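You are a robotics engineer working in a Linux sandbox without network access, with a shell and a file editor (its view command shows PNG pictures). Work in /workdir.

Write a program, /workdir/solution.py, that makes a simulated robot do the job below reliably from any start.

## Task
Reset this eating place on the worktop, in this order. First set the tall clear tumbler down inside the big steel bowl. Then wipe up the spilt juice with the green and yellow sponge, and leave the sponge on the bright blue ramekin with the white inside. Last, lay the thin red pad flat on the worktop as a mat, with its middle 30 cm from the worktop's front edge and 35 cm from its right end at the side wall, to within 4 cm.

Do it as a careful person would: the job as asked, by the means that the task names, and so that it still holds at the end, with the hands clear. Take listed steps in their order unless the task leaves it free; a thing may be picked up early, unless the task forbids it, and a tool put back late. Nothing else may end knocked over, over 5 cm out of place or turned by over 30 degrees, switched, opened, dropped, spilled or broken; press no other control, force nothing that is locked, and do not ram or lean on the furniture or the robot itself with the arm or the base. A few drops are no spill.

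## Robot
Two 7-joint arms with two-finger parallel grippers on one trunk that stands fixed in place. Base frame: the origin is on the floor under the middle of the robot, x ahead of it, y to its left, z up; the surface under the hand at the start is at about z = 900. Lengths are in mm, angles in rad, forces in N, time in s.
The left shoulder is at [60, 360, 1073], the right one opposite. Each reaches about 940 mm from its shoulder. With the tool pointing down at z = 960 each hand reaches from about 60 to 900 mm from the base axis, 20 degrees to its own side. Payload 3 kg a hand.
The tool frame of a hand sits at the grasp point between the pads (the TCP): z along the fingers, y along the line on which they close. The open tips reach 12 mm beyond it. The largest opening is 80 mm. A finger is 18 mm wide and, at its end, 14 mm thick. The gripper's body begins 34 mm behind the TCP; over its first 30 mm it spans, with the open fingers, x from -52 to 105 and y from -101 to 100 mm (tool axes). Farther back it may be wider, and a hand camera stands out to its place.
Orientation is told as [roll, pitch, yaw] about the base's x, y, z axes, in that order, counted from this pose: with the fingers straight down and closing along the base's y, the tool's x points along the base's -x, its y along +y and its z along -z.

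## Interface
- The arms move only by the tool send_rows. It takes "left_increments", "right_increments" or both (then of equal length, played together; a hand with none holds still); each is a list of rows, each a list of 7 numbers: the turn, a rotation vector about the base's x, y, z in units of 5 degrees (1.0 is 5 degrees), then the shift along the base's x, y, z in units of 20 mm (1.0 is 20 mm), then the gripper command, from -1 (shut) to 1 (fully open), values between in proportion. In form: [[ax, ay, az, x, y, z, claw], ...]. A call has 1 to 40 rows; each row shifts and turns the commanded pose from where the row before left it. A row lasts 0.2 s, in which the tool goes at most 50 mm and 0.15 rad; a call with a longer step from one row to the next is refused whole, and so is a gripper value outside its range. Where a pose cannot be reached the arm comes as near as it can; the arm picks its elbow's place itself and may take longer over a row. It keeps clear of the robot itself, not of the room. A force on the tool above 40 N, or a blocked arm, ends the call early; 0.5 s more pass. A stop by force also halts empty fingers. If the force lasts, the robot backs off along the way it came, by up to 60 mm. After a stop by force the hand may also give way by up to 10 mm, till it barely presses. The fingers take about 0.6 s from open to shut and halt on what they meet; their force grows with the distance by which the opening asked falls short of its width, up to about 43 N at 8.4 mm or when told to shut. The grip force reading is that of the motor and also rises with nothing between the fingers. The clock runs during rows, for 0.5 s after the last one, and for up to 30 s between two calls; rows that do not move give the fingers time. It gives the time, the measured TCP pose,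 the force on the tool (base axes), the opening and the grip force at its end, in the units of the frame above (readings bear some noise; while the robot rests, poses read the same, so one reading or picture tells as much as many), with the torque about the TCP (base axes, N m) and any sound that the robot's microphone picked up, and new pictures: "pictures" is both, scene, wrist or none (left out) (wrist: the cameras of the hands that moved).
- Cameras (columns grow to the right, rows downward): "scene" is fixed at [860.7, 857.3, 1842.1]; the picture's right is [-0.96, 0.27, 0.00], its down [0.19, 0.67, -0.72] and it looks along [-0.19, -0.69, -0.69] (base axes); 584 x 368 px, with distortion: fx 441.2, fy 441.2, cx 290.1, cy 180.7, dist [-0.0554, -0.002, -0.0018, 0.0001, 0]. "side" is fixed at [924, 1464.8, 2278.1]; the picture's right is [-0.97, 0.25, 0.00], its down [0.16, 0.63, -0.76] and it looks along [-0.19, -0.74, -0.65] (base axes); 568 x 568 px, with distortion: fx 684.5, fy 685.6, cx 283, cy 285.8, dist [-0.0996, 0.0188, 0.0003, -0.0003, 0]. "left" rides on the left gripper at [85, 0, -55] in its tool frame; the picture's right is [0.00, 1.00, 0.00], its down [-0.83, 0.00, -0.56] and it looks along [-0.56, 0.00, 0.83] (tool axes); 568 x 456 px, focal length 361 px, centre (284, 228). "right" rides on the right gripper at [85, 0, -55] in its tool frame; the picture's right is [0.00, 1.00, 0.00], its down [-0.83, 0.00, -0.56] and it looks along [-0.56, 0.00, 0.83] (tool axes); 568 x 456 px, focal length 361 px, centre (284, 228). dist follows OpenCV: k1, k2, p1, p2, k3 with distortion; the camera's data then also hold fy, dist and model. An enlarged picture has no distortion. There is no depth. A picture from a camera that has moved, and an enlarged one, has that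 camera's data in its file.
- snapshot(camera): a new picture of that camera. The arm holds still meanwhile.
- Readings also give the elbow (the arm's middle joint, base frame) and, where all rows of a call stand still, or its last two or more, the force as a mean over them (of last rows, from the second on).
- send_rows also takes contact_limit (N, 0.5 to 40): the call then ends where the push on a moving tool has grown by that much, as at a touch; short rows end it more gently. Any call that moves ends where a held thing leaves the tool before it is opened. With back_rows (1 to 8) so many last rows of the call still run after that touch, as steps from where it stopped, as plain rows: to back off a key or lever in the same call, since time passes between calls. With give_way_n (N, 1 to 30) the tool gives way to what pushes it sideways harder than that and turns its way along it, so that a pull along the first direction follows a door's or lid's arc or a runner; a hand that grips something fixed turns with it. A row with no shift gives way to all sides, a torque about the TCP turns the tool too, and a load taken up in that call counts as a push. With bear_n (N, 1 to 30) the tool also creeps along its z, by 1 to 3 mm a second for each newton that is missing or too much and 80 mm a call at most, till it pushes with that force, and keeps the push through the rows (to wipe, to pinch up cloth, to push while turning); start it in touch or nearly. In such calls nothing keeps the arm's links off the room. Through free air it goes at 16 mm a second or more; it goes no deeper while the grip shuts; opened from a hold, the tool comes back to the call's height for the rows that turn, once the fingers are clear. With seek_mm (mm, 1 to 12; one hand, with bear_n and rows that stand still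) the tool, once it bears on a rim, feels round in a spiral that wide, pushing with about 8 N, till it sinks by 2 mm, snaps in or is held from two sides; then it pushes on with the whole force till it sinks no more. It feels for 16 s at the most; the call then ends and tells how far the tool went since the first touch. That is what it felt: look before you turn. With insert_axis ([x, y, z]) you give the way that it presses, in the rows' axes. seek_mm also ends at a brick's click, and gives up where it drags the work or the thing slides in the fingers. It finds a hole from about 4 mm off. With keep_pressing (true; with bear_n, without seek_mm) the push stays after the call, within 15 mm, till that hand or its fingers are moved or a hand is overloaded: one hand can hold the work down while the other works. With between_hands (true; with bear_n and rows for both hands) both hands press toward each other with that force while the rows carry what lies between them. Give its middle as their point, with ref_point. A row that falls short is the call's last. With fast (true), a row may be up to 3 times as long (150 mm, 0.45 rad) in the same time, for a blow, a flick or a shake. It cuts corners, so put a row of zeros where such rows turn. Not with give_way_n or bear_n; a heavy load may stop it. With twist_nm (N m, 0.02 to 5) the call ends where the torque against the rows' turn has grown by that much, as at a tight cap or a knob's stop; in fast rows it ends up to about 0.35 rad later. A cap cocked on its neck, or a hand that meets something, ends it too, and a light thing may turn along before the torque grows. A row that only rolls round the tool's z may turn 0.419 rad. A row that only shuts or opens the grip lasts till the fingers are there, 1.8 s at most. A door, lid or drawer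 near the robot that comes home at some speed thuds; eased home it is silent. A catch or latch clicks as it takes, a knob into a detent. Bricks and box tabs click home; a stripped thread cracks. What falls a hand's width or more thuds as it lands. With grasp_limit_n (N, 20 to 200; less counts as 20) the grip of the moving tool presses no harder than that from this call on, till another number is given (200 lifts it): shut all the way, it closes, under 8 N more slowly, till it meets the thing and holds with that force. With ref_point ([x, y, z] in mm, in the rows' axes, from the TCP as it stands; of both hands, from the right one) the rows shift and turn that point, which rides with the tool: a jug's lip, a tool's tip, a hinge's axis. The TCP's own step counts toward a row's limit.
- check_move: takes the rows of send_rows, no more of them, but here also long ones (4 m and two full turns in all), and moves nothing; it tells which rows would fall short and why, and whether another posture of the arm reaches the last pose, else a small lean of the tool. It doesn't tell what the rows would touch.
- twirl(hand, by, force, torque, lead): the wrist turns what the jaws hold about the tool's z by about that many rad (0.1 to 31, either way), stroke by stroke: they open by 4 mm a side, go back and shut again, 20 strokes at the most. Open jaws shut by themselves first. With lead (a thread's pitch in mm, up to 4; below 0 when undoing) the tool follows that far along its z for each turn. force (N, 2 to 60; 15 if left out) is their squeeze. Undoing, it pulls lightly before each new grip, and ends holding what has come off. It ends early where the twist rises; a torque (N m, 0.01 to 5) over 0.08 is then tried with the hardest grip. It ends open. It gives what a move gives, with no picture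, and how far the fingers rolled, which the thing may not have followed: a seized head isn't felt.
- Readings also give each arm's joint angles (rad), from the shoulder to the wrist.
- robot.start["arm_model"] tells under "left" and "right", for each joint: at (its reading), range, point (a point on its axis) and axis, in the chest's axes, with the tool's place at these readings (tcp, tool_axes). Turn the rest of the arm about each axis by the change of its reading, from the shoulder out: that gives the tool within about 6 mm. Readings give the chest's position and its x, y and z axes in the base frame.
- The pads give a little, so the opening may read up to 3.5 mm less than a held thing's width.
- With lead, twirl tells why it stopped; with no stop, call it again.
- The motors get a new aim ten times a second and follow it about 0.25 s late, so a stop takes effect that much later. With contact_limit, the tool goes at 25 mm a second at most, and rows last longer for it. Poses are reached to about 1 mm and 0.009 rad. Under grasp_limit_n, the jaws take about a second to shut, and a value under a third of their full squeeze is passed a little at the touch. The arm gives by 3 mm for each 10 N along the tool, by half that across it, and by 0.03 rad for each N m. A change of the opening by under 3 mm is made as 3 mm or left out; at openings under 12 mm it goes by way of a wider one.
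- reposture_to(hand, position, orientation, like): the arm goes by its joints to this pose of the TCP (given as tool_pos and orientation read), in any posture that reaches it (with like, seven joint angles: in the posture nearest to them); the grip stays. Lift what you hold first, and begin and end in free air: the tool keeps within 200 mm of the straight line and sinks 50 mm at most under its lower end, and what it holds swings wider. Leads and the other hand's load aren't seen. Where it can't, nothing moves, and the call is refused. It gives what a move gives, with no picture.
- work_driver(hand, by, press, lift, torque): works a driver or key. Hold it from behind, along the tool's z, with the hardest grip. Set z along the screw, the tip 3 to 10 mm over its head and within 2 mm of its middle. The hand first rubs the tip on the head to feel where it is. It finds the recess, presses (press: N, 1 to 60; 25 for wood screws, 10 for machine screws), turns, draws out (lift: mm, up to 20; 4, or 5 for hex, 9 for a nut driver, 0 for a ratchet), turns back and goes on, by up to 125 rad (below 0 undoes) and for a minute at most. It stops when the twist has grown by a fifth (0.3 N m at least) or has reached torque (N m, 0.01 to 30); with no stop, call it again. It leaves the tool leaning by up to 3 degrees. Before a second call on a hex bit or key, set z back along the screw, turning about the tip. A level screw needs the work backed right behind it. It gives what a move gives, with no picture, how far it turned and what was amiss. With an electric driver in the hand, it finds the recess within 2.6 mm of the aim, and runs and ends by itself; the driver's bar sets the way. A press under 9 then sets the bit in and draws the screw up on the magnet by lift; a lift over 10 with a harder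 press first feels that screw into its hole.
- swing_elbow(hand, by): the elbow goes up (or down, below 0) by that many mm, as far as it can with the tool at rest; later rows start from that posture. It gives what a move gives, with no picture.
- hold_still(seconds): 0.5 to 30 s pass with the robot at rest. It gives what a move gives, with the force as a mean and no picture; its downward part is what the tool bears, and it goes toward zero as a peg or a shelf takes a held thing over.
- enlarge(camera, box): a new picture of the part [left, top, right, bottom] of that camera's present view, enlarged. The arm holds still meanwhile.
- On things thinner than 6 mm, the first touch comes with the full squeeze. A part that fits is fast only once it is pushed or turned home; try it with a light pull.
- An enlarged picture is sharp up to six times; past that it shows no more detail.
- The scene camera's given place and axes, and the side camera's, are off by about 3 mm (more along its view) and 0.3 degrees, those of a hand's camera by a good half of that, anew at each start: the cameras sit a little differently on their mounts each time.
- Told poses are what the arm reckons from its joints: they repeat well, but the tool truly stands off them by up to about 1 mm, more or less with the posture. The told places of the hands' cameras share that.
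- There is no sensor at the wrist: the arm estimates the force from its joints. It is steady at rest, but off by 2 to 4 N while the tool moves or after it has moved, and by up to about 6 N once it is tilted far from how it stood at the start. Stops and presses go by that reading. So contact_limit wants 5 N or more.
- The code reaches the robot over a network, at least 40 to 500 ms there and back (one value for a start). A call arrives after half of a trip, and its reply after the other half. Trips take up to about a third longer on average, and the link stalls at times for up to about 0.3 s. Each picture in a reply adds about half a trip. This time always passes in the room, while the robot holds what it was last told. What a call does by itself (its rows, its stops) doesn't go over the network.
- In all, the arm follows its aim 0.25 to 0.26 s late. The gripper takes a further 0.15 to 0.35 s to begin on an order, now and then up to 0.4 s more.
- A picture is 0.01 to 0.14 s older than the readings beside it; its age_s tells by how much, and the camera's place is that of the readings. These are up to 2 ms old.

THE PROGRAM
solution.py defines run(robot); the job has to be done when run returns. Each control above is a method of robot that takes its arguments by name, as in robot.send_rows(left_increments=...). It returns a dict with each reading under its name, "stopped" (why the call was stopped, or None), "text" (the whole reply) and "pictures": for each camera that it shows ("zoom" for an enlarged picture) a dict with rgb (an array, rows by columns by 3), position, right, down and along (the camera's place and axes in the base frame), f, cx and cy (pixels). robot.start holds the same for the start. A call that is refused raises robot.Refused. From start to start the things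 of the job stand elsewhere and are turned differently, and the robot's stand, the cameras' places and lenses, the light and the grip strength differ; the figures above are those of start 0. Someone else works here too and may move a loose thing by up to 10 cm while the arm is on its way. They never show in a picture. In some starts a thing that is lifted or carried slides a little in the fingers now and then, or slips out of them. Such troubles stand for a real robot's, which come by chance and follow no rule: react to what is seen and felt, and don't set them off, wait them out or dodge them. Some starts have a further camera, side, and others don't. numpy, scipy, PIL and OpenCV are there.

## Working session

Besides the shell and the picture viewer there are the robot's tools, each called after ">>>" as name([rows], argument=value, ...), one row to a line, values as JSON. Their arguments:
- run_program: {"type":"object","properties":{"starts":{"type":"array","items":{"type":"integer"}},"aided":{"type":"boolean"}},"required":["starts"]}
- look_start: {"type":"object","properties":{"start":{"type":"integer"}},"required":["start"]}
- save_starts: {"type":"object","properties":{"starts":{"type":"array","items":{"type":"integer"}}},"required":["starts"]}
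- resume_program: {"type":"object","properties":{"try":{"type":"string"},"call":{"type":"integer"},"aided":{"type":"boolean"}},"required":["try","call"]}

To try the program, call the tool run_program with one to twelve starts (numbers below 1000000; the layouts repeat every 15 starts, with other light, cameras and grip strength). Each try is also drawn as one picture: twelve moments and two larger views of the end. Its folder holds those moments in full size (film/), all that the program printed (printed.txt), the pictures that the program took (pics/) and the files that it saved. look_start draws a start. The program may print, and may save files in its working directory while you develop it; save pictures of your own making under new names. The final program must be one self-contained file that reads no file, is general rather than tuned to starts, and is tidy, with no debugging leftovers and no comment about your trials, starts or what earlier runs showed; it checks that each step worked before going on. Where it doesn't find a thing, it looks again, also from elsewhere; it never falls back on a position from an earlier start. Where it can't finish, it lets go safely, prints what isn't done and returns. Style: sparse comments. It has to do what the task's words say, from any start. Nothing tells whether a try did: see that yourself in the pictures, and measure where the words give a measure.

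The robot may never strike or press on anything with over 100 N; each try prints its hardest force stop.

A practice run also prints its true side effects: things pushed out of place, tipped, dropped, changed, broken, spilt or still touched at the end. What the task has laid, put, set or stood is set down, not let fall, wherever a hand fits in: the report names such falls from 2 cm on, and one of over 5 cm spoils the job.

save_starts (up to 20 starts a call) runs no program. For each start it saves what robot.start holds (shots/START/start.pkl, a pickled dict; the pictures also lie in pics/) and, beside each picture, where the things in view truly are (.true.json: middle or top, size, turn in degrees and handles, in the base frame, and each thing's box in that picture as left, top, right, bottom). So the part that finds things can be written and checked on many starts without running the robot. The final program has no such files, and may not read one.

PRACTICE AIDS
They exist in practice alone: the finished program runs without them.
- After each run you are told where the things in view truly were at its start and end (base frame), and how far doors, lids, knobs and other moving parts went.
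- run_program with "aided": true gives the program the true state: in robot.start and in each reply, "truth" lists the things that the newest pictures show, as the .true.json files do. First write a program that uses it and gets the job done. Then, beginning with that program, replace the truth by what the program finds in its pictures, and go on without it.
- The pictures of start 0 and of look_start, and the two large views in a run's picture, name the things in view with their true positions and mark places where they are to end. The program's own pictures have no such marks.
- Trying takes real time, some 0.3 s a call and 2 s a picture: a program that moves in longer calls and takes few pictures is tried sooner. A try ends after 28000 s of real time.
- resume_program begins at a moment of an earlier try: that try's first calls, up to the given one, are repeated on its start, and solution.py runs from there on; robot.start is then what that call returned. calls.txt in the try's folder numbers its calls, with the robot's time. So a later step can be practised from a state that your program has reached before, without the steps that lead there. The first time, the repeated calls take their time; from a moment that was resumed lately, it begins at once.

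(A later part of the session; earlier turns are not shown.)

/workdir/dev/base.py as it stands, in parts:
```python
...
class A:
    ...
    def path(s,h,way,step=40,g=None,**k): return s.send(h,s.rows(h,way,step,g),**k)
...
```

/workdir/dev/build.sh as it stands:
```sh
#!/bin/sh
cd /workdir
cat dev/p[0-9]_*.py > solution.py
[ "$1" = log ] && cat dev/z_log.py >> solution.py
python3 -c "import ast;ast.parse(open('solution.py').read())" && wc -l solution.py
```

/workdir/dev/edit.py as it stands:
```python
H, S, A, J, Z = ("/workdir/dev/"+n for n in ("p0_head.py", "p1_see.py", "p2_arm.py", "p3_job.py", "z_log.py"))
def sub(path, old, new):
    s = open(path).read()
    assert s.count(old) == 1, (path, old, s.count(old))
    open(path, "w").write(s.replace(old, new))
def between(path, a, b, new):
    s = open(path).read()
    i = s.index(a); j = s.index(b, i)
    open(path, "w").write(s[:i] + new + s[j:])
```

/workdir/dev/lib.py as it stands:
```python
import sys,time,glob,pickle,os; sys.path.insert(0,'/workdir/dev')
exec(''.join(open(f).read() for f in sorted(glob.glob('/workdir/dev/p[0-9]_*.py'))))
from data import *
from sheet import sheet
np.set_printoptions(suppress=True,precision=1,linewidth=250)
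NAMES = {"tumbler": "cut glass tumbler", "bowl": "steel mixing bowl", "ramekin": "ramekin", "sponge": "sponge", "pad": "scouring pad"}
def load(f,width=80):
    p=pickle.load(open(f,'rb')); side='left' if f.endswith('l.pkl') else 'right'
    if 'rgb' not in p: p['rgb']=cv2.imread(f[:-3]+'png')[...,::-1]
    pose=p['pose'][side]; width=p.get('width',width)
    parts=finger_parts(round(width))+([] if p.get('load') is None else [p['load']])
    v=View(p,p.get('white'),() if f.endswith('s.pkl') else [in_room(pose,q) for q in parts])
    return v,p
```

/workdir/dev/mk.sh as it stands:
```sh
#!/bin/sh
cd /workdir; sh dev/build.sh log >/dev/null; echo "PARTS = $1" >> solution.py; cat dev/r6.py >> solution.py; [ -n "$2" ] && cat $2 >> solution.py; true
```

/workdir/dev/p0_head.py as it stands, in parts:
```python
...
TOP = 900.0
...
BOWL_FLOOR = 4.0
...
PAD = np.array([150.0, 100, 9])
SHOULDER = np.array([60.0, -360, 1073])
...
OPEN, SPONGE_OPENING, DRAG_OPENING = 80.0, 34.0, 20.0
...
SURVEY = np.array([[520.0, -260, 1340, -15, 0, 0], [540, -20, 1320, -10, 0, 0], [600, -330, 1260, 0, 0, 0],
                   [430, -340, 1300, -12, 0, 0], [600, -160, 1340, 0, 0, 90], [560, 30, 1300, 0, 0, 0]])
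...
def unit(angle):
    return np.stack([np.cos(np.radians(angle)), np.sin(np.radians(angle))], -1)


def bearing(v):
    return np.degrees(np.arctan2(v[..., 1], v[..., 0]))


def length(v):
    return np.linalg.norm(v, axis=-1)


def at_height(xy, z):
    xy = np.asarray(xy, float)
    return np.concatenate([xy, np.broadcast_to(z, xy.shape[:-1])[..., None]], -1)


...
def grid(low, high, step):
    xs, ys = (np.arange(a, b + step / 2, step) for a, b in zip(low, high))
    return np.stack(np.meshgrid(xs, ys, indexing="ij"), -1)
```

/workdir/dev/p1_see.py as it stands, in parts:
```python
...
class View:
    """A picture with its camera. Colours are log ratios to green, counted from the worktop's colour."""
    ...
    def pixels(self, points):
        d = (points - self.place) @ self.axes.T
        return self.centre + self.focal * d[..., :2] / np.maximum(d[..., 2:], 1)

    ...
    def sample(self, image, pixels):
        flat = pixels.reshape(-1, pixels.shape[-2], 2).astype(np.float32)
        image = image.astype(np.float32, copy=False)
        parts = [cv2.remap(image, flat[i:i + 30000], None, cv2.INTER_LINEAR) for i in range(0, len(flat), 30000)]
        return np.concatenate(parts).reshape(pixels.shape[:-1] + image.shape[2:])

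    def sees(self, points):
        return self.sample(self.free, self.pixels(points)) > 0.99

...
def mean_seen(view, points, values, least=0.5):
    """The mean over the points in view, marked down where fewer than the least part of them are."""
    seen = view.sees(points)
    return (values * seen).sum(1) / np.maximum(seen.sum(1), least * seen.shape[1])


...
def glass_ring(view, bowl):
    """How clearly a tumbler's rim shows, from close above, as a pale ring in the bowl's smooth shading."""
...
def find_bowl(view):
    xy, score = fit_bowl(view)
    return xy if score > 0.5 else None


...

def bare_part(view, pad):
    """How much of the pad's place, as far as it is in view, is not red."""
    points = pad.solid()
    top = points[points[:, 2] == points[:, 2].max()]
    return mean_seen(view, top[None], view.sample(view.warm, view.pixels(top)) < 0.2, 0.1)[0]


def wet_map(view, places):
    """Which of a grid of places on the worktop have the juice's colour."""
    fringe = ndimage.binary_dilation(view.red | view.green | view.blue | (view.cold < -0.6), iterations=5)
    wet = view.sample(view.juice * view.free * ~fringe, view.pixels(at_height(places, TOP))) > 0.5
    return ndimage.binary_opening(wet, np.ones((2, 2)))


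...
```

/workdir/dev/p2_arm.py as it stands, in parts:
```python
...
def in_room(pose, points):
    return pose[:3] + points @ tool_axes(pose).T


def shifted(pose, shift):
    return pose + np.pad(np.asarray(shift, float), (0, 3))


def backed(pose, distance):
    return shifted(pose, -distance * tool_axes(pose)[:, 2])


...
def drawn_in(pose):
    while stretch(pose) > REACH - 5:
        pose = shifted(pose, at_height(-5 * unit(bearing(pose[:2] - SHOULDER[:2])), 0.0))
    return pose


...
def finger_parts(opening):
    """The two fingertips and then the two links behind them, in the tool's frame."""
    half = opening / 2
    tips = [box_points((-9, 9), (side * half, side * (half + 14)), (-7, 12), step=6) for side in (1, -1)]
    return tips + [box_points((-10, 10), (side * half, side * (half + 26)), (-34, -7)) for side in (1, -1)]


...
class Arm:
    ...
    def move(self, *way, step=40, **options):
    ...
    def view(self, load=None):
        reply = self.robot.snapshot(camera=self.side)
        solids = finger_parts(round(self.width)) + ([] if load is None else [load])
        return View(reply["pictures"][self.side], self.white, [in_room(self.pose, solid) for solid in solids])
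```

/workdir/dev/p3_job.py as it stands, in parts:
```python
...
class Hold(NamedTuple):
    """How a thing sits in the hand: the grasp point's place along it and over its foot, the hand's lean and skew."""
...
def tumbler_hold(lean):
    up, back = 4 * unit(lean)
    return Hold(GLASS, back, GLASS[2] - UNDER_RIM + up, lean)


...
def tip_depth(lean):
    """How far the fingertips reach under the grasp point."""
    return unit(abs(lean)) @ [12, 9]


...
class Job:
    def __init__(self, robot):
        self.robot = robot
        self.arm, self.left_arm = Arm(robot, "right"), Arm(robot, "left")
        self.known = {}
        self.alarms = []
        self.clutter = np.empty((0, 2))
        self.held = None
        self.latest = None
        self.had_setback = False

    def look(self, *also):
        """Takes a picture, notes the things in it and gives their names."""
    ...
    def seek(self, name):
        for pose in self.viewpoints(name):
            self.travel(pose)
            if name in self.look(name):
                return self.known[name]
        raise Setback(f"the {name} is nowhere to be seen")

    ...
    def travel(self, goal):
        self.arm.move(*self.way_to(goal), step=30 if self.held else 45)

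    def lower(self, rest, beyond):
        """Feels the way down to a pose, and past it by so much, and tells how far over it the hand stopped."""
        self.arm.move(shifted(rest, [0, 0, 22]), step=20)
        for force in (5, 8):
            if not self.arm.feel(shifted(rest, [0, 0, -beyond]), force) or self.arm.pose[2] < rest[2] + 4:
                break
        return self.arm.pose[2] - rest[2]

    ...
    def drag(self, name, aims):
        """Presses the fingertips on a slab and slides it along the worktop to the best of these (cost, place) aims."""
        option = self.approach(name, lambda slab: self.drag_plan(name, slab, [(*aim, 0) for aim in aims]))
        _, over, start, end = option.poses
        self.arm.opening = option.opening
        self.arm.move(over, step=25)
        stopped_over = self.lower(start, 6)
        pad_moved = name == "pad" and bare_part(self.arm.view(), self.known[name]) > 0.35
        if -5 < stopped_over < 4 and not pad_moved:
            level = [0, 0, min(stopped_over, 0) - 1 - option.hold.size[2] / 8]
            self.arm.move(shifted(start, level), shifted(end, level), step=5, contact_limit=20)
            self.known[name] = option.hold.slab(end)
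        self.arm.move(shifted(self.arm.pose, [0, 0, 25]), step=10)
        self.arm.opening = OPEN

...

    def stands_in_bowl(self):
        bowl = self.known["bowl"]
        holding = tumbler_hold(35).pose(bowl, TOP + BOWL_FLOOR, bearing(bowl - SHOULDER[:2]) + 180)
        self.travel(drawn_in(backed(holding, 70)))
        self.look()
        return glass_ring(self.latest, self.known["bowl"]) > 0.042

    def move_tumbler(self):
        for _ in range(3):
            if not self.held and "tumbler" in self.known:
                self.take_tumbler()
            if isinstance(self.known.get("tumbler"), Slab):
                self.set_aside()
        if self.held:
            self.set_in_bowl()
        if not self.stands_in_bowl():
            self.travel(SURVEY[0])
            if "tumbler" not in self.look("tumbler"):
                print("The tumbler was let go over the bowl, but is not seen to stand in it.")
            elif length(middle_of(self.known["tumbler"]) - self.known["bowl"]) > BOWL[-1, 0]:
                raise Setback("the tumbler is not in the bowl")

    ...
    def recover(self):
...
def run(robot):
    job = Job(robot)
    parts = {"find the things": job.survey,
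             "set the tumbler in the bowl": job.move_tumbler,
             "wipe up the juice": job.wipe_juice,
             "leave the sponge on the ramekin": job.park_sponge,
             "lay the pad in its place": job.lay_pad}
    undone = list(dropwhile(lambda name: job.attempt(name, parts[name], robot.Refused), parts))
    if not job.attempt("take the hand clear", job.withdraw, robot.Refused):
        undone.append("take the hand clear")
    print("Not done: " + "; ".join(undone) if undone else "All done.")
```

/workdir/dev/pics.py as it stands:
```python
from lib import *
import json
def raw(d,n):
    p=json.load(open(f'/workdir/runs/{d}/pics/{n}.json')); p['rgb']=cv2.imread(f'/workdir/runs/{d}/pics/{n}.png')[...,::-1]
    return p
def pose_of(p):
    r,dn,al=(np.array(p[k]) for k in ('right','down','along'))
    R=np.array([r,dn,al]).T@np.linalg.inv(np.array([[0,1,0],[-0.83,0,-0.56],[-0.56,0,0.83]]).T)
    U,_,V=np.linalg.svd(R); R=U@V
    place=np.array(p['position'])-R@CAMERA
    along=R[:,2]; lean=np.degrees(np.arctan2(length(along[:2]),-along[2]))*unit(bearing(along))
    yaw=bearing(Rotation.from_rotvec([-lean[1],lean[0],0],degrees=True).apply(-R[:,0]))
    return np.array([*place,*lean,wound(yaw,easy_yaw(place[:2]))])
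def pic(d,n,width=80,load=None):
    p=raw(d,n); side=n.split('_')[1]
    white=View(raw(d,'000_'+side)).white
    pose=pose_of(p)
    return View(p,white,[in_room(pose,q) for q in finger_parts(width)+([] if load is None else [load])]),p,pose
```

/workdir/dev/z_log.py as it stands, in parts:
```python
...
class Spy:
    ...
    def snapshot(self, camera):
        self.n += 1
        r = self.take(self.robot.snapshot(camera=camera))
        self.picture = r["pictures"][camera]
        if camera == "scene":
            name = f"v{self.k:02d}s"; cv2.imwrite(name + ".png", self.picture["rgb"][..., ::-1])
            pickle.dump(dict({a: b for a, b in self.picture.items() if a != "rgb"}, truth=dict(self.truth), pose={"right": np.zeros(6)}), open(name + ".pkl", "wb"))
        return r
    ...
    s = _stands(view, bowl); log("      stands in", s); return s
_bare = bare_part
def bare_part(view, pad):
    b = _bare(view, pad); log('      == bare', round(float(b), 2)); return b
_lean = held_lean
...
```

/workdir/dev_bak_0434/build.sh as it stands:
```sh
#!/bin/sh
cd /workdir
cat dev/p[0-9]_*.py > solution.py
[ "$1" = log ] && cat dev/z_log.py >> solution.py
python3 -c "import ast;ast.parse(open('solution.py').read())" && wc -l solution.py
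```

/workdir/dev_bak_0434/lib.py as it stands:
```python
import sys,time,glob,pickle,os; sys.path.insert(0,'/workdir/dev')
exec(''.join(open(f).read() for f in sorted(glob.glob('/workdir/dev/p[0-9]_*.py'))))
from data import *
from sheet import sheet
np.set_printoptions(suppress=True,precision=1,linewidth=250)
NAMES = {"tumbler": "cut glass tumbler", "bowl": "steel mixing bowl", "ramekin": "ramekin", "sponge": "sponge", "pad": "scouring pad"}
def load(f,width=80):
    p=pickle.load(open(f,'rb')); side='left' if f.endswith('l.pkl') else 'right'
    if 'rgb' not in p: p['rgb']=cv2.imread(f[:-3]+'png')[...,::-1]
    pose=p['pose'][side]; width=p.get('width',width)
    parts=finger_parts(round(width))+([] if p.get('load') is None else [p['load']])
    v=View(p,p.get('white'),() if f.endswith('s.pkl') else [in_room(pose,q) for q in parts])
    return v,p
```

View /workdir/dev/touch.png

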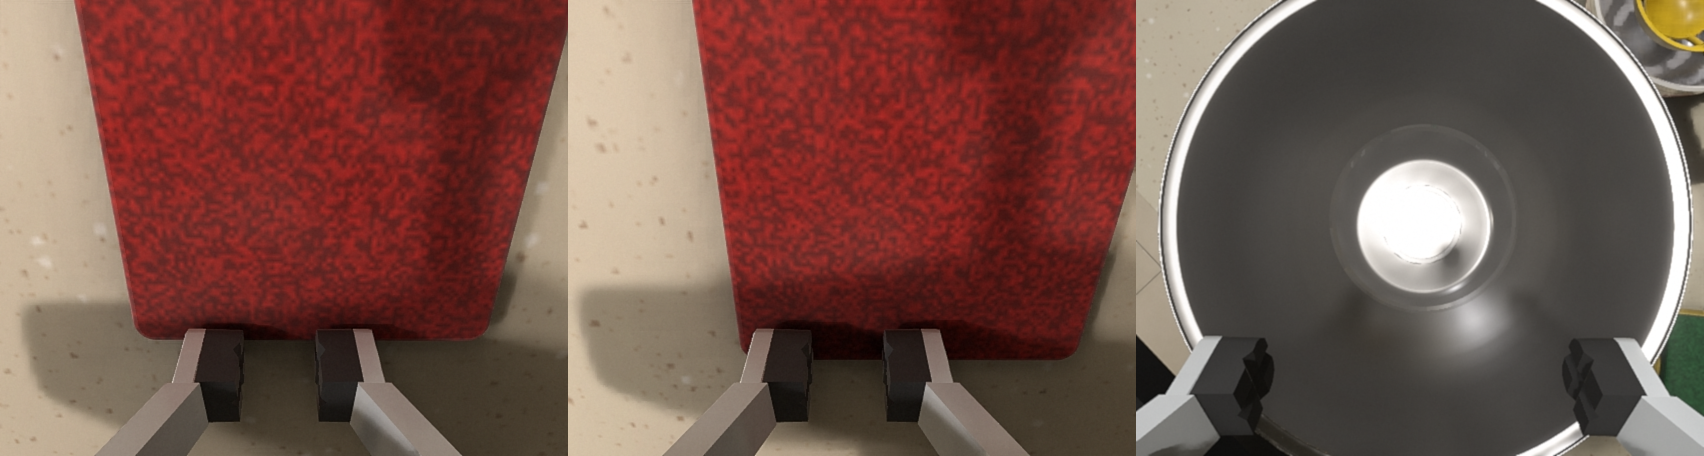

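```bash
cd /workdir && python - <<'E'
import sys,glob,os; sys.path.insert(0,'/workdir/dev')
from pics import *
np.set_printoptions(suppress=True,precision=1)
out=[]
rings=[]
for d in sorted(glob.glob('/workdir/runs/05[345]_start*')):
    d=os.path.basename(d)
    for f in sorted(glob.glob(f'/workdir/runs/{d}/pics/*_right.json')):
        n=os.path.basename(f)[:-5]
        import json
        p=json.load(open(f))
        pose=pose_of(p)
        if pose[2]<930:
            v,p,pose=pic(d,n,20)
            r=[]
            for rad in (26,32):
                ring=at_height(pose[:2]+rad*unit(np.arange(0,360,10)),TOP+PAD[2])
                seen=v.sees(ring); w=v.sample(v.warm,v.pixels(ring))
                r+=[int(seen.sum()),int(((w<0.2)&seen).sum()),round(float(w[seen].min()),2)]
            out.append(f"{d[-4:]} L{length(pose[3:5]):.0f} {r}")
print('\n'.join(out))
E
grep -n "snapshot\|check" runs/054_start6035/calls.txt | sed -n 8,18p | tr '\n' '|'
```

```text
6012 L12 [18, 0, 0.6, 24, 0, 0.67]
6012 L12 [17, 0, 0.61, 24, 0, 0.62]
6013 L12 [17, 0, 0.63, 24, 0, 0.62]
6013 L12 [17, 0, 0.65, 24, 0, 0.69]
6014 L12 [17, 0, 0.61, 24, 0, 0.59]
6014 L12 [17, 0, 0.65, 24, 0, 0.59]
6015 L12 [15, 11, -0.0, 24, 19, -0.0]
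6015 L12 [18, 0, 0.66, 22, 0, 0.69]
6015 L12 [18, 0, 0.62, 22, 0, 0.63]
6016 L22 [16, 0, 0.79, 24, 0, 0.61]
6016 L11 [17, 0, 0.72, 24, 0, 0.57]
6017 L12 [18, 0, 0.67, 24, 0, 0.68]
6017 L12 [17, 0, 0.6, 24, 0, 0.66]
6018 L12 [18, 0, 0.61, 24, 1, 0.0]
6018 L12 [17, 0, 0.57, 24, 1, 0.01]
6019 L12 [18, 0, 0.72, 24, 0, 0.58]
6019 L12 [17, 0, 0.73, 24, 0, 0.61]
6020 L12 [17, 0, 0.61, 24, 1, 0.02]
6020 L12 [17, 0, 0.57, 24, 1, 0.01]
6021 L12 [17, 0, 0.67, 24, 0, 0.58]
6021 L12 [18, 0, 0.65, 24, 0, 0.61]
6022 L12 [18, 0, 0.59, 24, 0, 0.58]
6022 L12 [17, 0, 0.6, 24, 0, 0.55]
6023 L12 [17, 0, 0.64, 24, 0, 0.69]
6023 L12 [17, 0, 0.59, 24, 0, 0.68]
6024 L11 [18, 0, 0.7, 23, 0, 0.65]
6024 L12 [17, 0, 0.62, 24, 0, 0.59]
6025 L22 [18, 0, 0.71, 23, 0, 0.66]
6025 L12 [17, 0, 0.65, 24, 0, 0.59]
6026 L11 [18, 0, 0.59, 24, 0, 0.57]
6026 L12 [18, 0, 0.62, 24, 0, 0.57]
6027 L12 [17, 0, 0.61, 24, 0, 0.63]
6027 L12 [17, 0, 0.63, 24, 0, 0.54]
6028 L12 [17, 0, 0.68, 24, 0, 0.64]
6028 L12 [17, 0, 0.71, 24, 0, 0.64]
6029 L12 [17, 0, 0.66, 24, 0, 0.62]
6029 L12 [17, 0, 0.63, 24, 0, 0.65]
6030 L12 [18, 0, 0.58, 24, 0, 0.7]
6030 L12 [17, 0, 0.73, 24, 0, 0.65]
6031 L12 [18, 0, 0.6, 24, 0, 0.2]
6031 L12 [18, 0, 0.61, 24, 0, 0.6]
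6032 L12 [17, 0, 0.59, 24, 0, 0.49]
6032 L12 [17, 0, 0.62, 24, 0, 0.6]
6033 L12 [17, 0, 0.53, 24, 0, 0.61]
6033 L11 [17, 0, 0.52, 24, 0, 0.59]
6034 L12 [17, 0, 0.58, 24, 2, 0.01]
6034 L12 [18, 0, 0.65, 24, 0, 0.62]
6034 L12 [18, 0, 0.66, 24, 0, 0.55]
6035 L12 [18, 0, 0.63, 24, 0, 0.56]
6035 L11 [17, 0, 0.71, 24, 0, 0.63]
6036 L12 [17, 0, 0.64, 24, 0, 0.62]
6036 L12 [17, 0, 0.6, 24, 0, 0.6]
6037 L12 [18, 0, 0.59, 24, 0, 0.6]
6037 L12 [17, 0, 0.64, 24, 0, 0.6]
6038 L12 [17, 0, 0.65, 24, 0, 0.6]
6038 L12 [17, 0, 0.69, 24, 0, 0.75]
6039 L12 [18, 0, 0.62, 23, 0, 0.61]
6039 L12 [18, 0, 0.58, 22, 0, 0.63]
6040 L21 [18, 0, 0.68, 23, 0, 0.67]
6040 L12 [17, 0, 0.63, 24, 0, 0.55]
6041 L12 [17, 0, 0.67, 24, 0, 0.6]
6041 L11 [18, 0, 0.53, 24, 0, 0.6]
6042 L12 [17, 0, 0.63, 24, 0, 0.6]
6042 L12 [17, 0, 0.61, 24, 0, 0.56]
6043 L12 [17, 4, 0.03, 24, 7, 0.0]
6043 L12 [17, 0, 0.66, 24, 0, 0.65]
6044 L12 [17, 0, 0.64, 24, 0, 0.62]
6044 L12 [17, 0, 0.64, 24, 0, 0.62]
6045 L12 [18, 0, 0.68, 24, 0, 0.65]
6045 L12 [18, 0, 0.68, 24, 0, 0.59]
6046 L21 [17, 0, 0.79, 24, 0, 0.7]
6046 L12 [18, 0, 0.65, 24, 0, 0.61]
6047 L12 [17, 0, 0.59, 24, 0, 0.7]
6047 L12 [18, 0, 0.63, 24, 0, 0.66]
27:27 49.7 s check_move|33:33 60.3 s snapshot|35:35 63.6 s snapshot|36:36 64.1 s snapshot|42:42 73.9 s snapshot|48:48 87.9 s snapshot|50:50 92.4 s snapshot|51:51 93.7 s check_move|52:52 94.3 s check_move|55:55 99.3 s snapshot|57:57 103.4 s snapshot|
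```

```bash
cd /workdir && python - <<'E'
import sys; sys.path.insert(0,'dev')
from edit import *
between(S, 'def bare_part(view, pad):', 'def wet_map(view, places):', '''def off_pad(view, xy):
    """How much of a small ring round this place, as far as it is in view, is not on the pad."""
    ring = at_height(xy + 30 * unit(np.arange(0, 360, 10)), TOP + PAD[2])[None]
    return mean_seen(view, ring, view.sample(view.warm, view.pixels(ring)) < 0.2)[0]


''')
sub(J, 'bare_part(self.arm.view(), self.known[name]) > 0.35', 'off_pad(self.arm.view(), start[:2]) > 0.15')
between(J, '    def stands_in_bowl(self):', '    def move_tumbler(self):', '''    def stands_in_bowl(self):
        for turn, distance in ((0, 70), (-25, 100), (20, 130)):
            bowl = self.known["bowl"]
            holding = tumbler_hold(35).pose(bowl, TOP + BOWL_FLOOR, bearing(bowl - SHOULDER[:2]) + 180 + turn)
            self.travel(drawn_in(backed(holding, distance)))
            self.look()
            if glass_ring(self.latest, self.known["bowl"]) > 0.042:
                return True
        return False

''')
sub(J, '''                print("The tumbler was let go over the bowl, but is not seen to stand in it.")
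''', '''                self.doubt = "The tumbler was let go over the bowl, but is not seen to stand in it."
''')
sub(J, '''        self.had_setback = False
''', '''        self.had_setback = False
        self.doubt = None
''')
sub(J, '''    print("Not done: " + "; ".join(undone) if undone else "All done.")''', '''    if undone:
        print("Not done: " + "; ".join(undone))
    if job.doubt or not undone:
        print(job.doubt or "All done.")''')
s=open(Z).read()
s=s.replace("_bare = bare_part\ndef bare_part(view, pad):\n    b = _bare(view, pad)","_bare = off_pad\ndef off_pad(view, pad):\n    b = _bare(view, pad)")
open(Z,'w').write(s)
E
cat > dev/x1.py <<'E'

def run(robot):
    spy = Spy(robot)
    spy.start = dict(robot.start, pictures={**robot.snapshot(camera="right")["pictures"], **robot.snapshot(camera="left")["pictures"]})
    job = Job(spy); job.recover(); job.seek("worktop"); job.look("spill"); job.travel(SURVEY[1]); job.look()
    for name in ("bowl", "ramekin", "pad"): job.seek(name)
    bowl = job.known["bowl"]
    for turn, distance in ((0, 70), (-25, 100), (20, 130), (0, 110), (0, 150), (-40, 70)):
        holding = tumbler_hold(35).pose(bowl, TOP + BOWL_FLOOR, bearing(bowl - SHOULDER[:2]) + 180 + turn)
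        job.travel(drawn_in(backed(holding, distance))); job.look()
        print("ring", turn, distance, glass_ring(job.latest, job.known["bowl"]))
    if PARTS:
        pad = job.seek("pad")
        for lean in (12, 22, 35, 50):
            hold = Hold(PAD, 0, PAD[2] + tip_depth(lean), lean, 180 - pad.yaw)
            start = hold.pose(pad.xy, TOP, pad.yaw); start[0] += 20
            job.arm.opening = DRAG_OPENING
            job.travel(shifted(start, [0, 0, 50])); job.lower(start, 6)
            print("lean", lean, off_pad(job.arm.view(), start[:2]))
            job.arm.move(shifted(job.arm.pose, [0, 0, 25]), step=10)
E
sh dev/mk.sh "[]" dev/x1.py
```

```text
(no output)
```

>>> resume_program(try="054_start6035", call=42)

```text
start 6035: the program crashed; ended at 129 s after 28 calls; force stops 0; side effects: sponge was laid on the spill, not wiped over it; picture: runs/057_start6035/film.png
truly, at the start (base frame, mm): cut glass tumbler middle [733.0, -303.0, 959.0], turned -119.0 degrees; steel mixing bowl middle [530.0, 120.0, 953.0], turned -90.0 degrees; sponge middle [588.0, -81.0, 916.0]; ramekin middle [717.0, -77.0, 923.0], turned 18.0 degrees; scouring pad middle [507.0, -387.0, 905.0], turned -12.0 degrees; right end of the worktop top [965.0, -370.0, 900.0], turned -90.0 degrees; oil bottle cap middle [820.0, 235.0, 1113.0], turned -80.0 degrees; yellow egg separator middle [720.0, 88.0, 944.0], turned -115.0 degrees
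truly, at the end (base frame, mm): cut glass tumbler middle [530.0, 121.0, 962.0], turned -78.0 degrees; steel mixing bowl middle [530.0, 120.0, 953.0], turned -90.0 degrees; sponge middle [588.0, -81.0, 916.0]; ramekin middle [717.0, -77.0, 923.0], turned 18.0 degrees; scouring pad middle [507.0, -387.0, 905.0], turned -12.0 degrees; right end of the worktop top [965.0, -370.0, 900.0], turned -90.0 degrees; oil bottle cap middle [820.0, 235.0, 1113.0], turned -80.0 degrees; yellow egg separator middle [720.0, 88.0, 944.0], turned -115.0 degrees; clean floral bowl middle [730.0, 110.0, 928.0], turned -90.0 degrees
truly, parts that move: dial turns from 0 (shut) to 355 (open) degrees: 0 at the start, 0 to 0 on the way, 0 at the end; kitchen scale tare button slides from 0 (shut) to 2 (open) mm: -0 at the start, -0 to -0 on the way, -0 at the end
Traceback (most recent call last):
  File "solution.py", line 1404, in run
    for name in ("bowl", "ramekin", "pad"): job.seek(name)
                                            ~~~~~~~~^^^^^^
  File "solution.py", line 818, in seek
    raise Setback(f"the {name} is nowhere to be seen")
<run_path>.Setback: the bowl is nowhere to be seen
```

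>>> resume_program(try="054_start6035", call=8)

```text
start 6035: the program ran to its end; ended at 90 s after 41 calls; force stops 0; side effects: sponge was laid on the spill, not wiped over it; picture: runs/058_start6035/film.png
truly, at the start (base frame, mm): cut glass tumbler middle [733.0, -303.0, 959.0], turned -119.0 degrees; steel mixing bowl middle [530.0, 120.0, 953.0], turned -90.0 degrees; sponge middle [588.0, -81.0, 916.0]; ramekin middle [717.0, -77.0, 923.0], turned 18.0 degrees; scouring pad middle [507.0, -387.0, 905.0], turned -12.0 degrees; right end of the worktop top [965.0, -370.0, 900.0], turned -90.0 degrees; oil bottle cap middle [820.0, 235.0, 1113.0], turned -80.0 degrees; yellow egg separator middle [720.0, 88.0, 944.0], turned -115.0 degrees
truly, at the end (base frame, mm): cut glass tumbler middle [733.0, -303.0, 959.0], turned -119.0 degrees; steel mixing bowl middle [530.0, 120.0, 953.0], turned -90.0 degrees; sponge middle [588.0, -81.0, 916.0]; ramekin middle [717.0, -77.0, 923.0], turned 18.0 degrees; scouring pad middle [507.0, -387.0, 905.0], turned -12.0 degrees; right end of the worktop top [965.0, -370.0, 900.0], turned -90.0 degrees; yellow egg separator middle [720.0, 88.0, 944.0], turned -115.0 degrees; clean floral bowl middle [730.0, 110.0, 928.0], turned -90.0 degrees; salt pot middle [700.0, 235.0, 920.0], turned -90.0 degrees; lemon juice jug middle [715.0, 345.0, 940.0], turned 110.0 degrees; oil bottle cap middle [820.0, 235.0, 1113.0], turned -80.0 degrees; oil bottle middle [820.0, 235.0, 1009.0], turned -80.0 degrees; kitchen scale tare button middle [884.0, 85.0, 919.0], slid to -0.0 (shut 0.0, open 2.0)
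truly, parts that move: dial turns from 0 (shut) to 355 (open) degrees: 0 at the start, 0 to 0 on the way, 0 at the end; kitchen scale tare button slides from 0 (shut) to 2 (open) mm: -0 at the start, -0 to -0 on the way, -0 at the end
ring 0 70 0.026134491
ring -25 100 0.02680564
ring 20 130 0.067579746
ring 0 110 0.049285173
ring 0 150 0.11488843
ring -40 70 0.026077986
```

```bash
cd /workdir && sh dev/mk.sh "[1]" dev/x1.py
```

```text
(no output)
```

>>> resume_program(try="055_start6047", call=118)

```text
start 6047: the program ran to its end; ended at 280 s after 75 calls; force stops 0; side effects: none; picture: runs/059_start6047/film.png
truly, at the start (base frame, mm): cut glass tumbler middle [898.0, -296.0, 959.0], turned -146.0 degrees; steel mixing bowl middle [541.0, 168.0, 953.0], turned 94.0 degrees; sponge middle [534.0, -37.0, 916.0]; ramekin middle [750.0, 20.0, 923.0], turned -90.0 degrees; scouring pad middle [714.0, -360.0, 905.0], turned -113.0 degrees; right end of the worktop top [1015.0, -320.0, 900.0], turned -90.0 degrees; oil bottle cap middle [870.0, 285.0, 1113.0], turned -80.0 degrees; yellow egg separator middle [770.0, 138.0, 944.0], turned -115.0 degrees
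truly, at the end (base frame, mm): cut glass tumbler middle [539.0, 166.0, 962.0], turned -104.0 degrees; steel mixing bowl middle [541.0, 168.0, 953.0], turned 94.0 degrees; sponge middle [753.0, 15.0, 962.0]; ramekin middle [750.0, 20.0, 923.0], turned -90.0 degrees; scouring pad middle [751.0, -201.0, 904.0], turned -114.0 degrees; right end of the worktop top [1015.0, -320.0, 900.0], turned -90.0 degrees; dial middle [990.0, 0.0, 948.0], turned to 0.0 degrees (shut 0.0, open 355.0); kitchen timer middle [990.0, 0.0, 917.0], turned -110.0 degrees; yellow egg separator middle [770.0, 138.0, 944.0], turned -115.0 degrees; clean floral bowl middle [780.0, 160.0, 928.0], turned -90.0 degrees; teaspoon middle [1085.0, 20.0, 907.0], turned -94.0 degrees; kitchen scale tare button middle [934.0, 135.0, 919.0], slid to -0.0 (shut 0.0, open 2.0); spoon middle [1135.0, 20.0, 909.0], turned -85.0 degrees
truly, parts that move: dial turns from 0 (shut) to 355 (open) degrees: 0 at the start, 0 to 0 on the way, 0 at the end; kitchen scale tare button slides from 0 (shut) to 2 (open) mm: -0 at the start, -0 to -0 on the way, -0 at the end
ring 0 70 0.09834075
ring -25 100 0.104605675
ring 20 130 0.074831724
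ring 0 110 0.10008192
ring 0 150 0.068348885
ring -40 70 0.10770869
lean 12 0.0
lean 22 0.0
lean 35 0.0
lean 50 0.0
```

```bash
cd /workdir && python - <<'E'
import sys; sys.path.insert(0,'dev')
from edit import *
sub(J, "for turn, distance in ((0, 70), (-25, 100), (20, 130)):", "for turn in (0, -40, 20):")
sub(J, "self.travel(drawn_in(backed(holding, distance)))", "self.travel(drawn_in(backed(holding, 70)))")
sub('/workdir/dev/x1.py', "((0, 70), (-25, 100), (20, 130), (0, 110), (0, 150), (-40, 70))", "((0, 70), (-40, 70), (20, 70), (-20, 70))")
E
sh dev/mk.sh "[]" dev/x1.py
```

```text
(no output)
```

>>> resume_program(try="054_start6035", call=48)

```text
start 6035: the program ran to its end; ended at 163 s after 38 calls; force stops 0; side effects: sponge was laid on the spill, not wiped over it; picture: runs/060_start6035/film.png
truly, at the start (base frame, mm): cut glass tumbler middle [733.0, -303.0, 959.0], turned -119.0 degrees; steel mixing bowl middle [530.0, 120.0, 953.0], turned -90.0 degrees; sponge middle [588.0, -81.0, 916.0]; ramekin middle [717.0, -77.0, 923.0], turned 18.0 degrees; scouring pad middle [507.0, -387.0, 905.0], turned -12.0 degrees; right end of the worktop top [965.0, -370.0, 900.0], turned -90.0 degrees; oil bottle cap middle [820.0, 235.0, 1113.0], turned -80.0 degrees; yellow egg separator middle [720.0, 88.0, 944.0], turned -115.0 degrees
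truly, at the end (base frame, mm): cut glass tumbler middle [530.0, 121.0, 962.0], turned -78.0 degrees; steel mixing bowl middle [530.0, 120.0, 953.0], turned -90.0 degrees; sponge middle [588.0, -81.0, 916.0]; ramekin middle [717.0, -77.0, 923.0], turned 18.0 degrees; scouring pad middle [507.0, -387.0, 905.0], turned -12.0 degrees; right end of the worktop top [965.0, -370.0, 900.0], turned -90.0 degrees; yellow egg separator middle [720.0, 88.0, 944.0], turned -115.0 degrees; clean floral bowl middle [730.0, 110.0, 928.0], turned -90.0 degrees; salt pot middle [700.0, 235.0, 920.0], turned -90.0 degrees; lemon juice jug middle [715.0, 345.0, 940.0], turned 110.0 degrees; oil bottle cap middle [820.0, 235.0, 1113.0], turned -80.0 degrees; oil bottle middle [820.0, 235.0, 1009.0], turned -80.0 degrees; kitchen scale tare button middle [884.0, 85.0, 919.0], slid to -0.0 (shut 0.0, open 2.0)
truly, parts that move: kitchen scale tare button slides from 0 (shut) to 2 (open) mm: -0 at the start, -0 to -0 on the way, -0 at the end; dial turns from 0 (shut) to 355 (open) degrees: 0 at the start, 0 to 0 on the way, 0 at the end
ring 0 70 0.01553154
ring -40 70 0.011725187
ring 20 70 0.014127016
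ring -20 70 0.029989004
```

>>> resume_program(try="054_start6035", call=8)

```text
start 6035: the program ran to its end; ended at 92 s after 38 calls; force stops 0; side effects: sponge was laid on the spill, not wiped over it; picture: runs/061_start6035/film.png
truly, at the start (base frame, mm): cut glass tumbler middle [733.0, -303.0, 959.0], turned -119.0 degrees; steel mixing bowl middle [530.0, 120.0, 953.0], turned -90.0 degrees; sponge middle [588.0, -81.0, 916.0]; ramekin middle [717.0, -77.0, 923.0], turned 18.0 degrees; scouring pad middle [507.0, -387.0, 905.0], turned -12.0 degrees; right end of the worktop top [965.0, -370.0, 900.0], turned -90.0 degrees; oil bottle cap middle [820.0, 235.0, 1113.0], turned -80.0 degrees; yellow egg separator middle [720.0, 88.0, 944.0], turned -115.0 degrees
truly, at the end (base frame, mm): cut glass tumbler middle [733.0, -303.0, 959.0], turned -119.0 degrees; steel mixing bowl middle [530.0, 120.0, 953.0], turned -90.0 degrees; sponge middle [588.0, -81.0, 916.0]; ramekin middle [717.0, -77.0, 923.0], turned 18.0 degrees; scouring pad middle [507.0, -387.0, 905.0], turned -12.0 degrees; right end of the worktop top [965.0, -370.0, 900.0], turned -90.0 degrees; yellow egg separator middle [720.0, 88.0, 944.0], turned -115.0 degrees; clean floral bowl middle [730.0, 110.0, 928.0], turned -90.0 degrees; salt pot middle [700.0, 235.0, 920.0], turned -90.0 degrees; lemon juice jug middle [715.0, 345.0, 940.0], turned 110.0 degrees; oil bottle cap middle [820.0, 235.0, 1113.0], turned -80.0 degrees; oil bottle middle [820.0, 235.0, 1009.0], turned -80.0 degrees; kitchen scale tare button middle [884.0, 85.0, 919.0], slid to -0.0 (shut 0.0, open 2.0)
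truly, parts that move: dial turns from 0 (shut) to 355 (open) degrees: 0 at the start, 0 to 0 on the way, 0 at the end; kitchen scale tare button slides from 0 (shut) to 2 (open) mm: -0 at the start, -0 to -0 on the way, -0 at the end
ring 0 70 0.02414465
ring -40 70 0.02129507
ring 20 70 0.017460108
ring -20 70 0.030632019
```

>>> resume_program(try="055_start6045", call=8)

```text
start 6045: the program ran to its end; ended at 86 s after 40 calls; force stops 0; side effects: sponge was laid on the spill, not wiped over it; picture: runs/062_start6045/film.png
truly, at the start (base frame, mm): cut glass tumbler middle [756.0, -277.0, 959.0], turned 153.0 degrees; steel mixing bowl middle [508.0, 276.0, 953.0], turned -77.0 degrees; sponge middle [571.0, 74.0, 916.0]; ramekin middle [700.0, 20.0, 923.0], turned -90.0 degrees; scouring pad middle [537.0, -334.0, 905.0], turned 161.0 degrees; right end of the worktop top [965.0, -320.0, 900.0], turned -90.0 degrees; oil bottle cap middle [820.0, 285.0, 1113.0], turned -80.0 degrees; yellow egg separator middle [720.0, 138.0, 944.0], turned -115.0 degrees; salt pot middle [700.0, 285.0, 920.0], turned -90.0 degrees; clean floral bowl middle [730.0, 160.0, 928.0], turned -90.0 degrees; oil bottle middle [820.0, 285.0, 1009.0], turned -80.0 degrees; lemon juice jug middle [715.0, 395.0, 940.0], turned 110.0 degrees
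truly, at the end (base frame, mm): cut glass tumbler middle [756.0, -277.0, 959.0], turned 153.0 degrees; steel mixing bowl middle [508.0, 276.0, 953.0], turned -77.0 degrees; sponge middle [571.0, 74.0, 916.0]; ramekin middle [700.0, 20.0, 923.0], turned -90.0 degrees; scouring pad middle [537.0, -334.0, 905.0], turned 161.0 degrees; right end of the worktop top [965.0, -320.0, 900.0], turned -90.0 degrees; salt pot middle [700.0, 285.0, 920.0], turned -90.0 degrees; yellow egg separator middle [720.0, 138.0, 944.0], turned -115.0 degrees; clean floral bowl middle [730.0, 160.0, 928.0], turned -90.0 degrees; lemon juice jug middle [715.0, 395.0, 940.0], turned 110.0 degrees; oil bottle cap middle [820.0, 285.0, 1113.0], turned -80.0 degrees; oil bottle middle [820.0, 285.0, 1009.0], turned -80.0 degrees
truly, parts that move: kitchen scale tare button slides from 0 (shut) to 2 (open) mm: -0 at the start, -0 to -0 on the way, -0 at the end; dial turns from 0 (shut) to 355 (open) degrees: 0 at the start, 0 to 0 on the way, 0 at the end
ring 0 70 0.031957626
ring -40 70 0.02631998
ring 20 70 0.027984142
ring -20 70 0.024696112
```

>>> resume_program(try="055_start6043", call=8)

```text
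start 6043: the program ran to its end; ended at 73 s after 36 calls; force stops 0; side effects: sponge was laid on the spill, not wiped over it; picture: runs/063_start6043/film.png
truly, at the start (base frame, mm): cut glass tumbler middle [871.0, -304.0, 959.0], turned 154.0 degrees; steel mixing bowl middle [593.0, 193.0, 953.0], turned -8.0 degrees; sponge middle [590.0, -37.0, 916.0]; ramekin middle [925.0, -25.0, 923.0], turned 177.0 degrees; scouring pad middle [601.0, -296.0, 905.0], turned -3.0 degrees; right end of the worktop top [1065.0, -320.0, 900.0], turned -90.0 degrees; oil bottle cap middle [920.0, 285.0, 1113.0], turned -80.0 degrees; yellow egg separator middle [820.0, 138.0, 944.0], turned -115.0 degrees; clean floral bowl middle [830.0, 160.0, 928.0], turned -90.0 degrees; salt pot middle [800.0, 285.0, 920.0], turned -90.0 degrees; oil bottle middle [920.0, 285.0, 1009.0], turned -80.0 degrees; lemon juice jug middle [815.0, 395.0, 940.0], turned 110.0 degrees
truly, at the end (base frame, mm): cut glass tumbler middle [871.0, -304.0, 959.0], turned 154.0 degrees; steel mixing bowl middle [593.0, 193.0, 953.0], turned -8.0 degrees; sponge middle [590.0, -37.0, 916.0]; ramekin middle [925.0, -25.0, 923.0], turned 177.0 degrees; scouring pad middle [601.0, -296.0, 905.0], turned -3.0 degrees; right end of the worktop top [1065.0, -320.0, 900.0], turned -90.0 degrees; yellow egg separator middle [820.0, 138.0, 944.0], turned -115.0 degrees; salt pot middle [800.0, 285.0, 920.0], turned -90.0 degrees; clean floral bowl middle [830.0, 160.0, 928.0], turned -90.0 degrees; lemon juice jug middle [815.0, 395.0, 940.0], turned 110.0 degrees; oil bottle cap middle [920.0, 285.0, 1113.0], turned -80.0 degrees; oil bottle middle [920.0, 285.0, 1009.0],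 turned -80.0 degrees
truly, parts that move: kitchen scale tare button slides from 0 (shut) to 2 (open) mm: -0 at the start, -0 to -0 on the way, -0 at the end; dial turns from 0 (shut) to 355 (open) degrees: 0 at the start, 0 to 0 on the way, 0 at the end
ring 0 70 0.021613121
ring -40 70 0.0321908
ring 20 70 0.019927979
ring -20 70 0.027080297
```

```bash
cd /workdir && grep -n "picture\|look" runs/060_start6035/log.txt | tail -9; python - <<'E'
import cv2,numpy as np,glob
rows=[]
for d in ('060_start6035','061_start6035'):
    fs=sorted(glob.glob(f'/workdir/runs/{d}/v*.png'))[-4:]
    rows.append(np.hstack([cv2.imread(f)[60:400,100:480] for f in fs]))
im=np.vstack(rows); im=(255*(im/255)**0.7).astype(np.uint8)
cv2.imwrite('/workdir/dev/touch.png',im)
E
```

```text
23:      look ('pad',) ramekin@[723.2 -74.1] pad@[ 505.7 -388.7] 0.7s
29: 23 picture v07
30:      look () bowl@[529.  122.7] 0.7s
34: 26 picture v08
35:      look () bowl@[530.7 123.7] 0.7s
42: 32 picture v09
43:      look () bowl@[527. 121.] 0.7s
48: 36 picture v10
49:      look () bowl@[528.3 123.7] 0.7s
```

View /workdir/dev/touch.png

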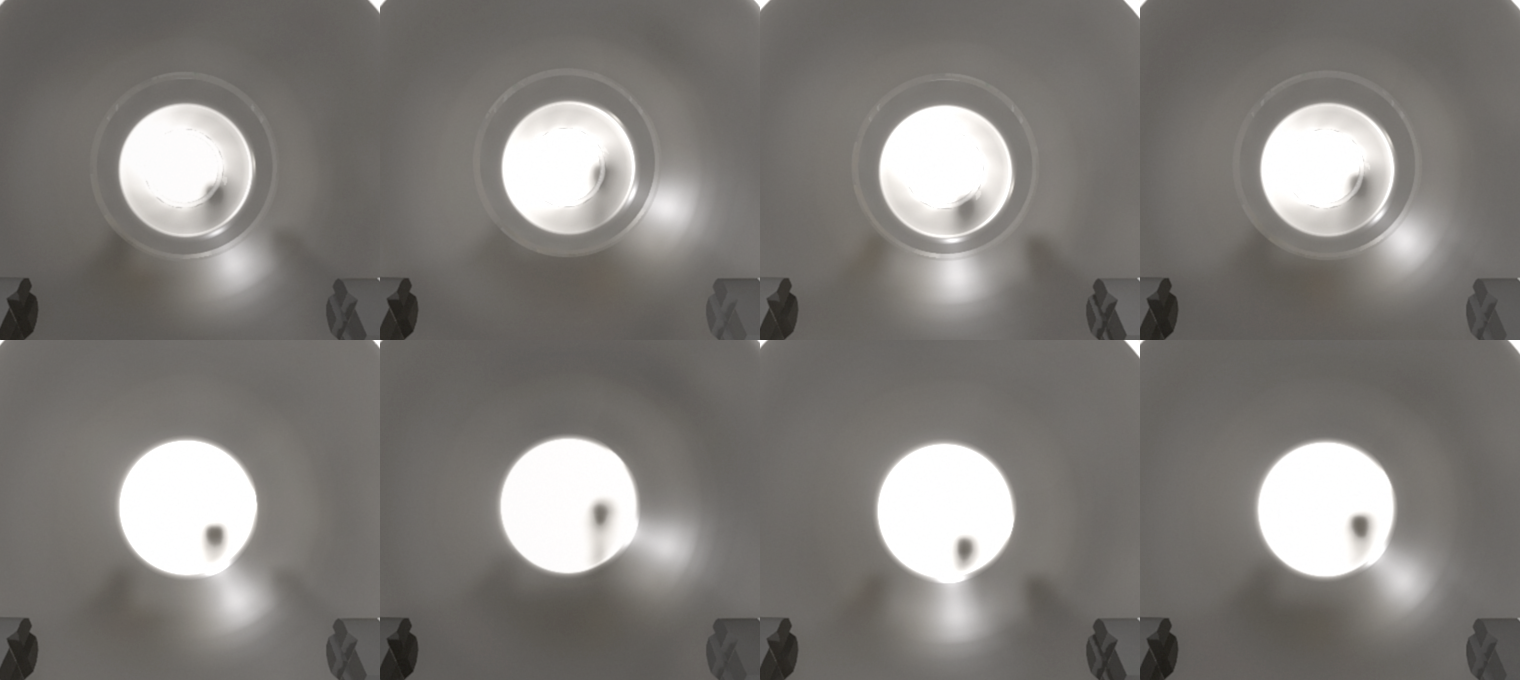

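```bash
cd /workdir && sh dev/build.sh && cat > dev/t_ring2.py <<'E'
import sys,glob,os,json,pickle; sys.path.insert(0,'/workdir/dev')
from pics import *
np.set_printoptions(suppress=True,precision=3,linewidth=200)
data=[]
for d in sorted(glob.glob('/workdir/runs/03[7-9]_start*')+glob.glob('/workdir/runs/047_start*')+glob.glob('/workdir/runs/05[345]_start*')):
    d=os.path.basename(d)
    for f in sorted(glob.glob(f'/workdir/runs/{d}/pics/*_right.json')):
        n=os.path.basename(f)[:-5]; pose=pose_of(json.load(open(f)))
        if abs(pose[2]-1067)<8 and pose[1]>40 and abs(length(pose[3:5])-35)<2:
            v,p,pose=pic(d,n); b=find_bowl(v)
            if b is not None: data.append((d[-4:],1,v,b))
for d,lab,idx in (('060_start6035',1,(-4,-3,-2,-1)),('061_start6035',0,(-4,-3,-2,-1)),('062_start6045',0,(-4,-3,-2,-1)),('063_start6043',0,(-4,-3,-2,-1)),('058_start6035',0,(-6,-5,-1))):
    fs=sorted(glob.glob(f'/workdir/runs/{d}/v*.pkl'))
    for i in idx:
        p=pickle.load(open(fs[i],'rb')); p['rgb']=cv2.imread(fs[i][:-3]+'png')[...,::-1]
        v=View(p,p['white'],[in_room(p['pose']['right'],q) for q in finger_parts(80)]); data.append((d[:3],lab,v,find_bowl(v)))
outs=np.arange(-6,6.1,0.5)
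ring=unit(np.arange(0,360,5)); res=[]
for name,lab,v,b in data:
    places=grid(b-16,b+16,0.7).reshape(-1,1,2)
    L=np.array([v.sample(v.light,v.pixels(at_height(places+(34.5+o)*ring,TOP+4+118))) for o in outs],np.float16)
    res.append((name,lab,L))
pickle.dump(res,open('/tmp/rings.pkl','wb'))
print(len(res))
for name,lab,L in res[::12]+[r for r in res if r[0]=='060']:
    L=L.astype(float); s=np.median(L[9]-(L[4]+L[15])/2,axis=1); k=s.argmax(); print(name,lab,(100*np.median(L[:,k]-L[15,k],axis=1)).round().astype(int))
E
python dev/t_ring2.py
```

```text
1276 solution.py
102
t212 1 [11 10 10 10 11 11 11 11 11 12 11 10  7  3  1  0  0  0  0  0  0  0  0  0  0]
t224 1 [11 11  9  7  6  6  6  6  7  8  8  6  4  2  1  0 -1 -3 -3 -2 -3 -3 -4 -4 -5]
5236 1 [ 7  7  7  8  8  9  9 10 10 11 10  8  4  0  0  0  0  0  0  0  0  0  0  0  0]
6001 1 [10 10 10 10 11 11 12 12 12 12 11  8  4  1  0  0  0  0  0  0  0  0  0  0  0]
6013 1 [11 11 11 11 10 10 10  9 10  9  6  3  1  0  0  0  0  0  0  0  0  0  0  0 -1]
6025 1 [ 7  4  3  3  2  2  2  3  5  5  4  3  2  1  0  0  0 -1 -4 -6 -6 -6 -6 -6 -6]
6037 1 [11 11 11 11 11 12 11 10 10 11 10  7  2  0  0  0  0  0  0  0  0  0  0  0  0]
060 1 [15 12 11  9  9  9  7  7  6  5  4  3  2  2  1  0 -1 -1 -2 -2 -3 -3 -4 -5 -6]
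063 0 [ 8  7  7  6  6  5  5  4  4  4  3  3  2  2  1  0 -1 -2 -2 -3 -4 -6 -7 -8 -9]
060 1 [15 15 14 13 12 11 10  9  8  7  5  4  3  2  1  0 -1 -2 -2 -3 -3 -4 -4 -5 -5]
060 1 [15 12 11  9  9  9  7  7  6  5  4  3  2  2  1  0 -1 -1 -2 -2 -3 -3 -4 -5 -6]
060 1 [12 12 12 11 11  9  9  8  7  6  5  4  3  2  1  0 -1 -2 -3 -4 -4 -5 -6 -6 -6]
060 1 [ 7  6  4  4  4  4  4  4  3  3  3  2  2  1  0  0 -1 -1 -2 -2 -2 -3 -4 -5 -6]
```

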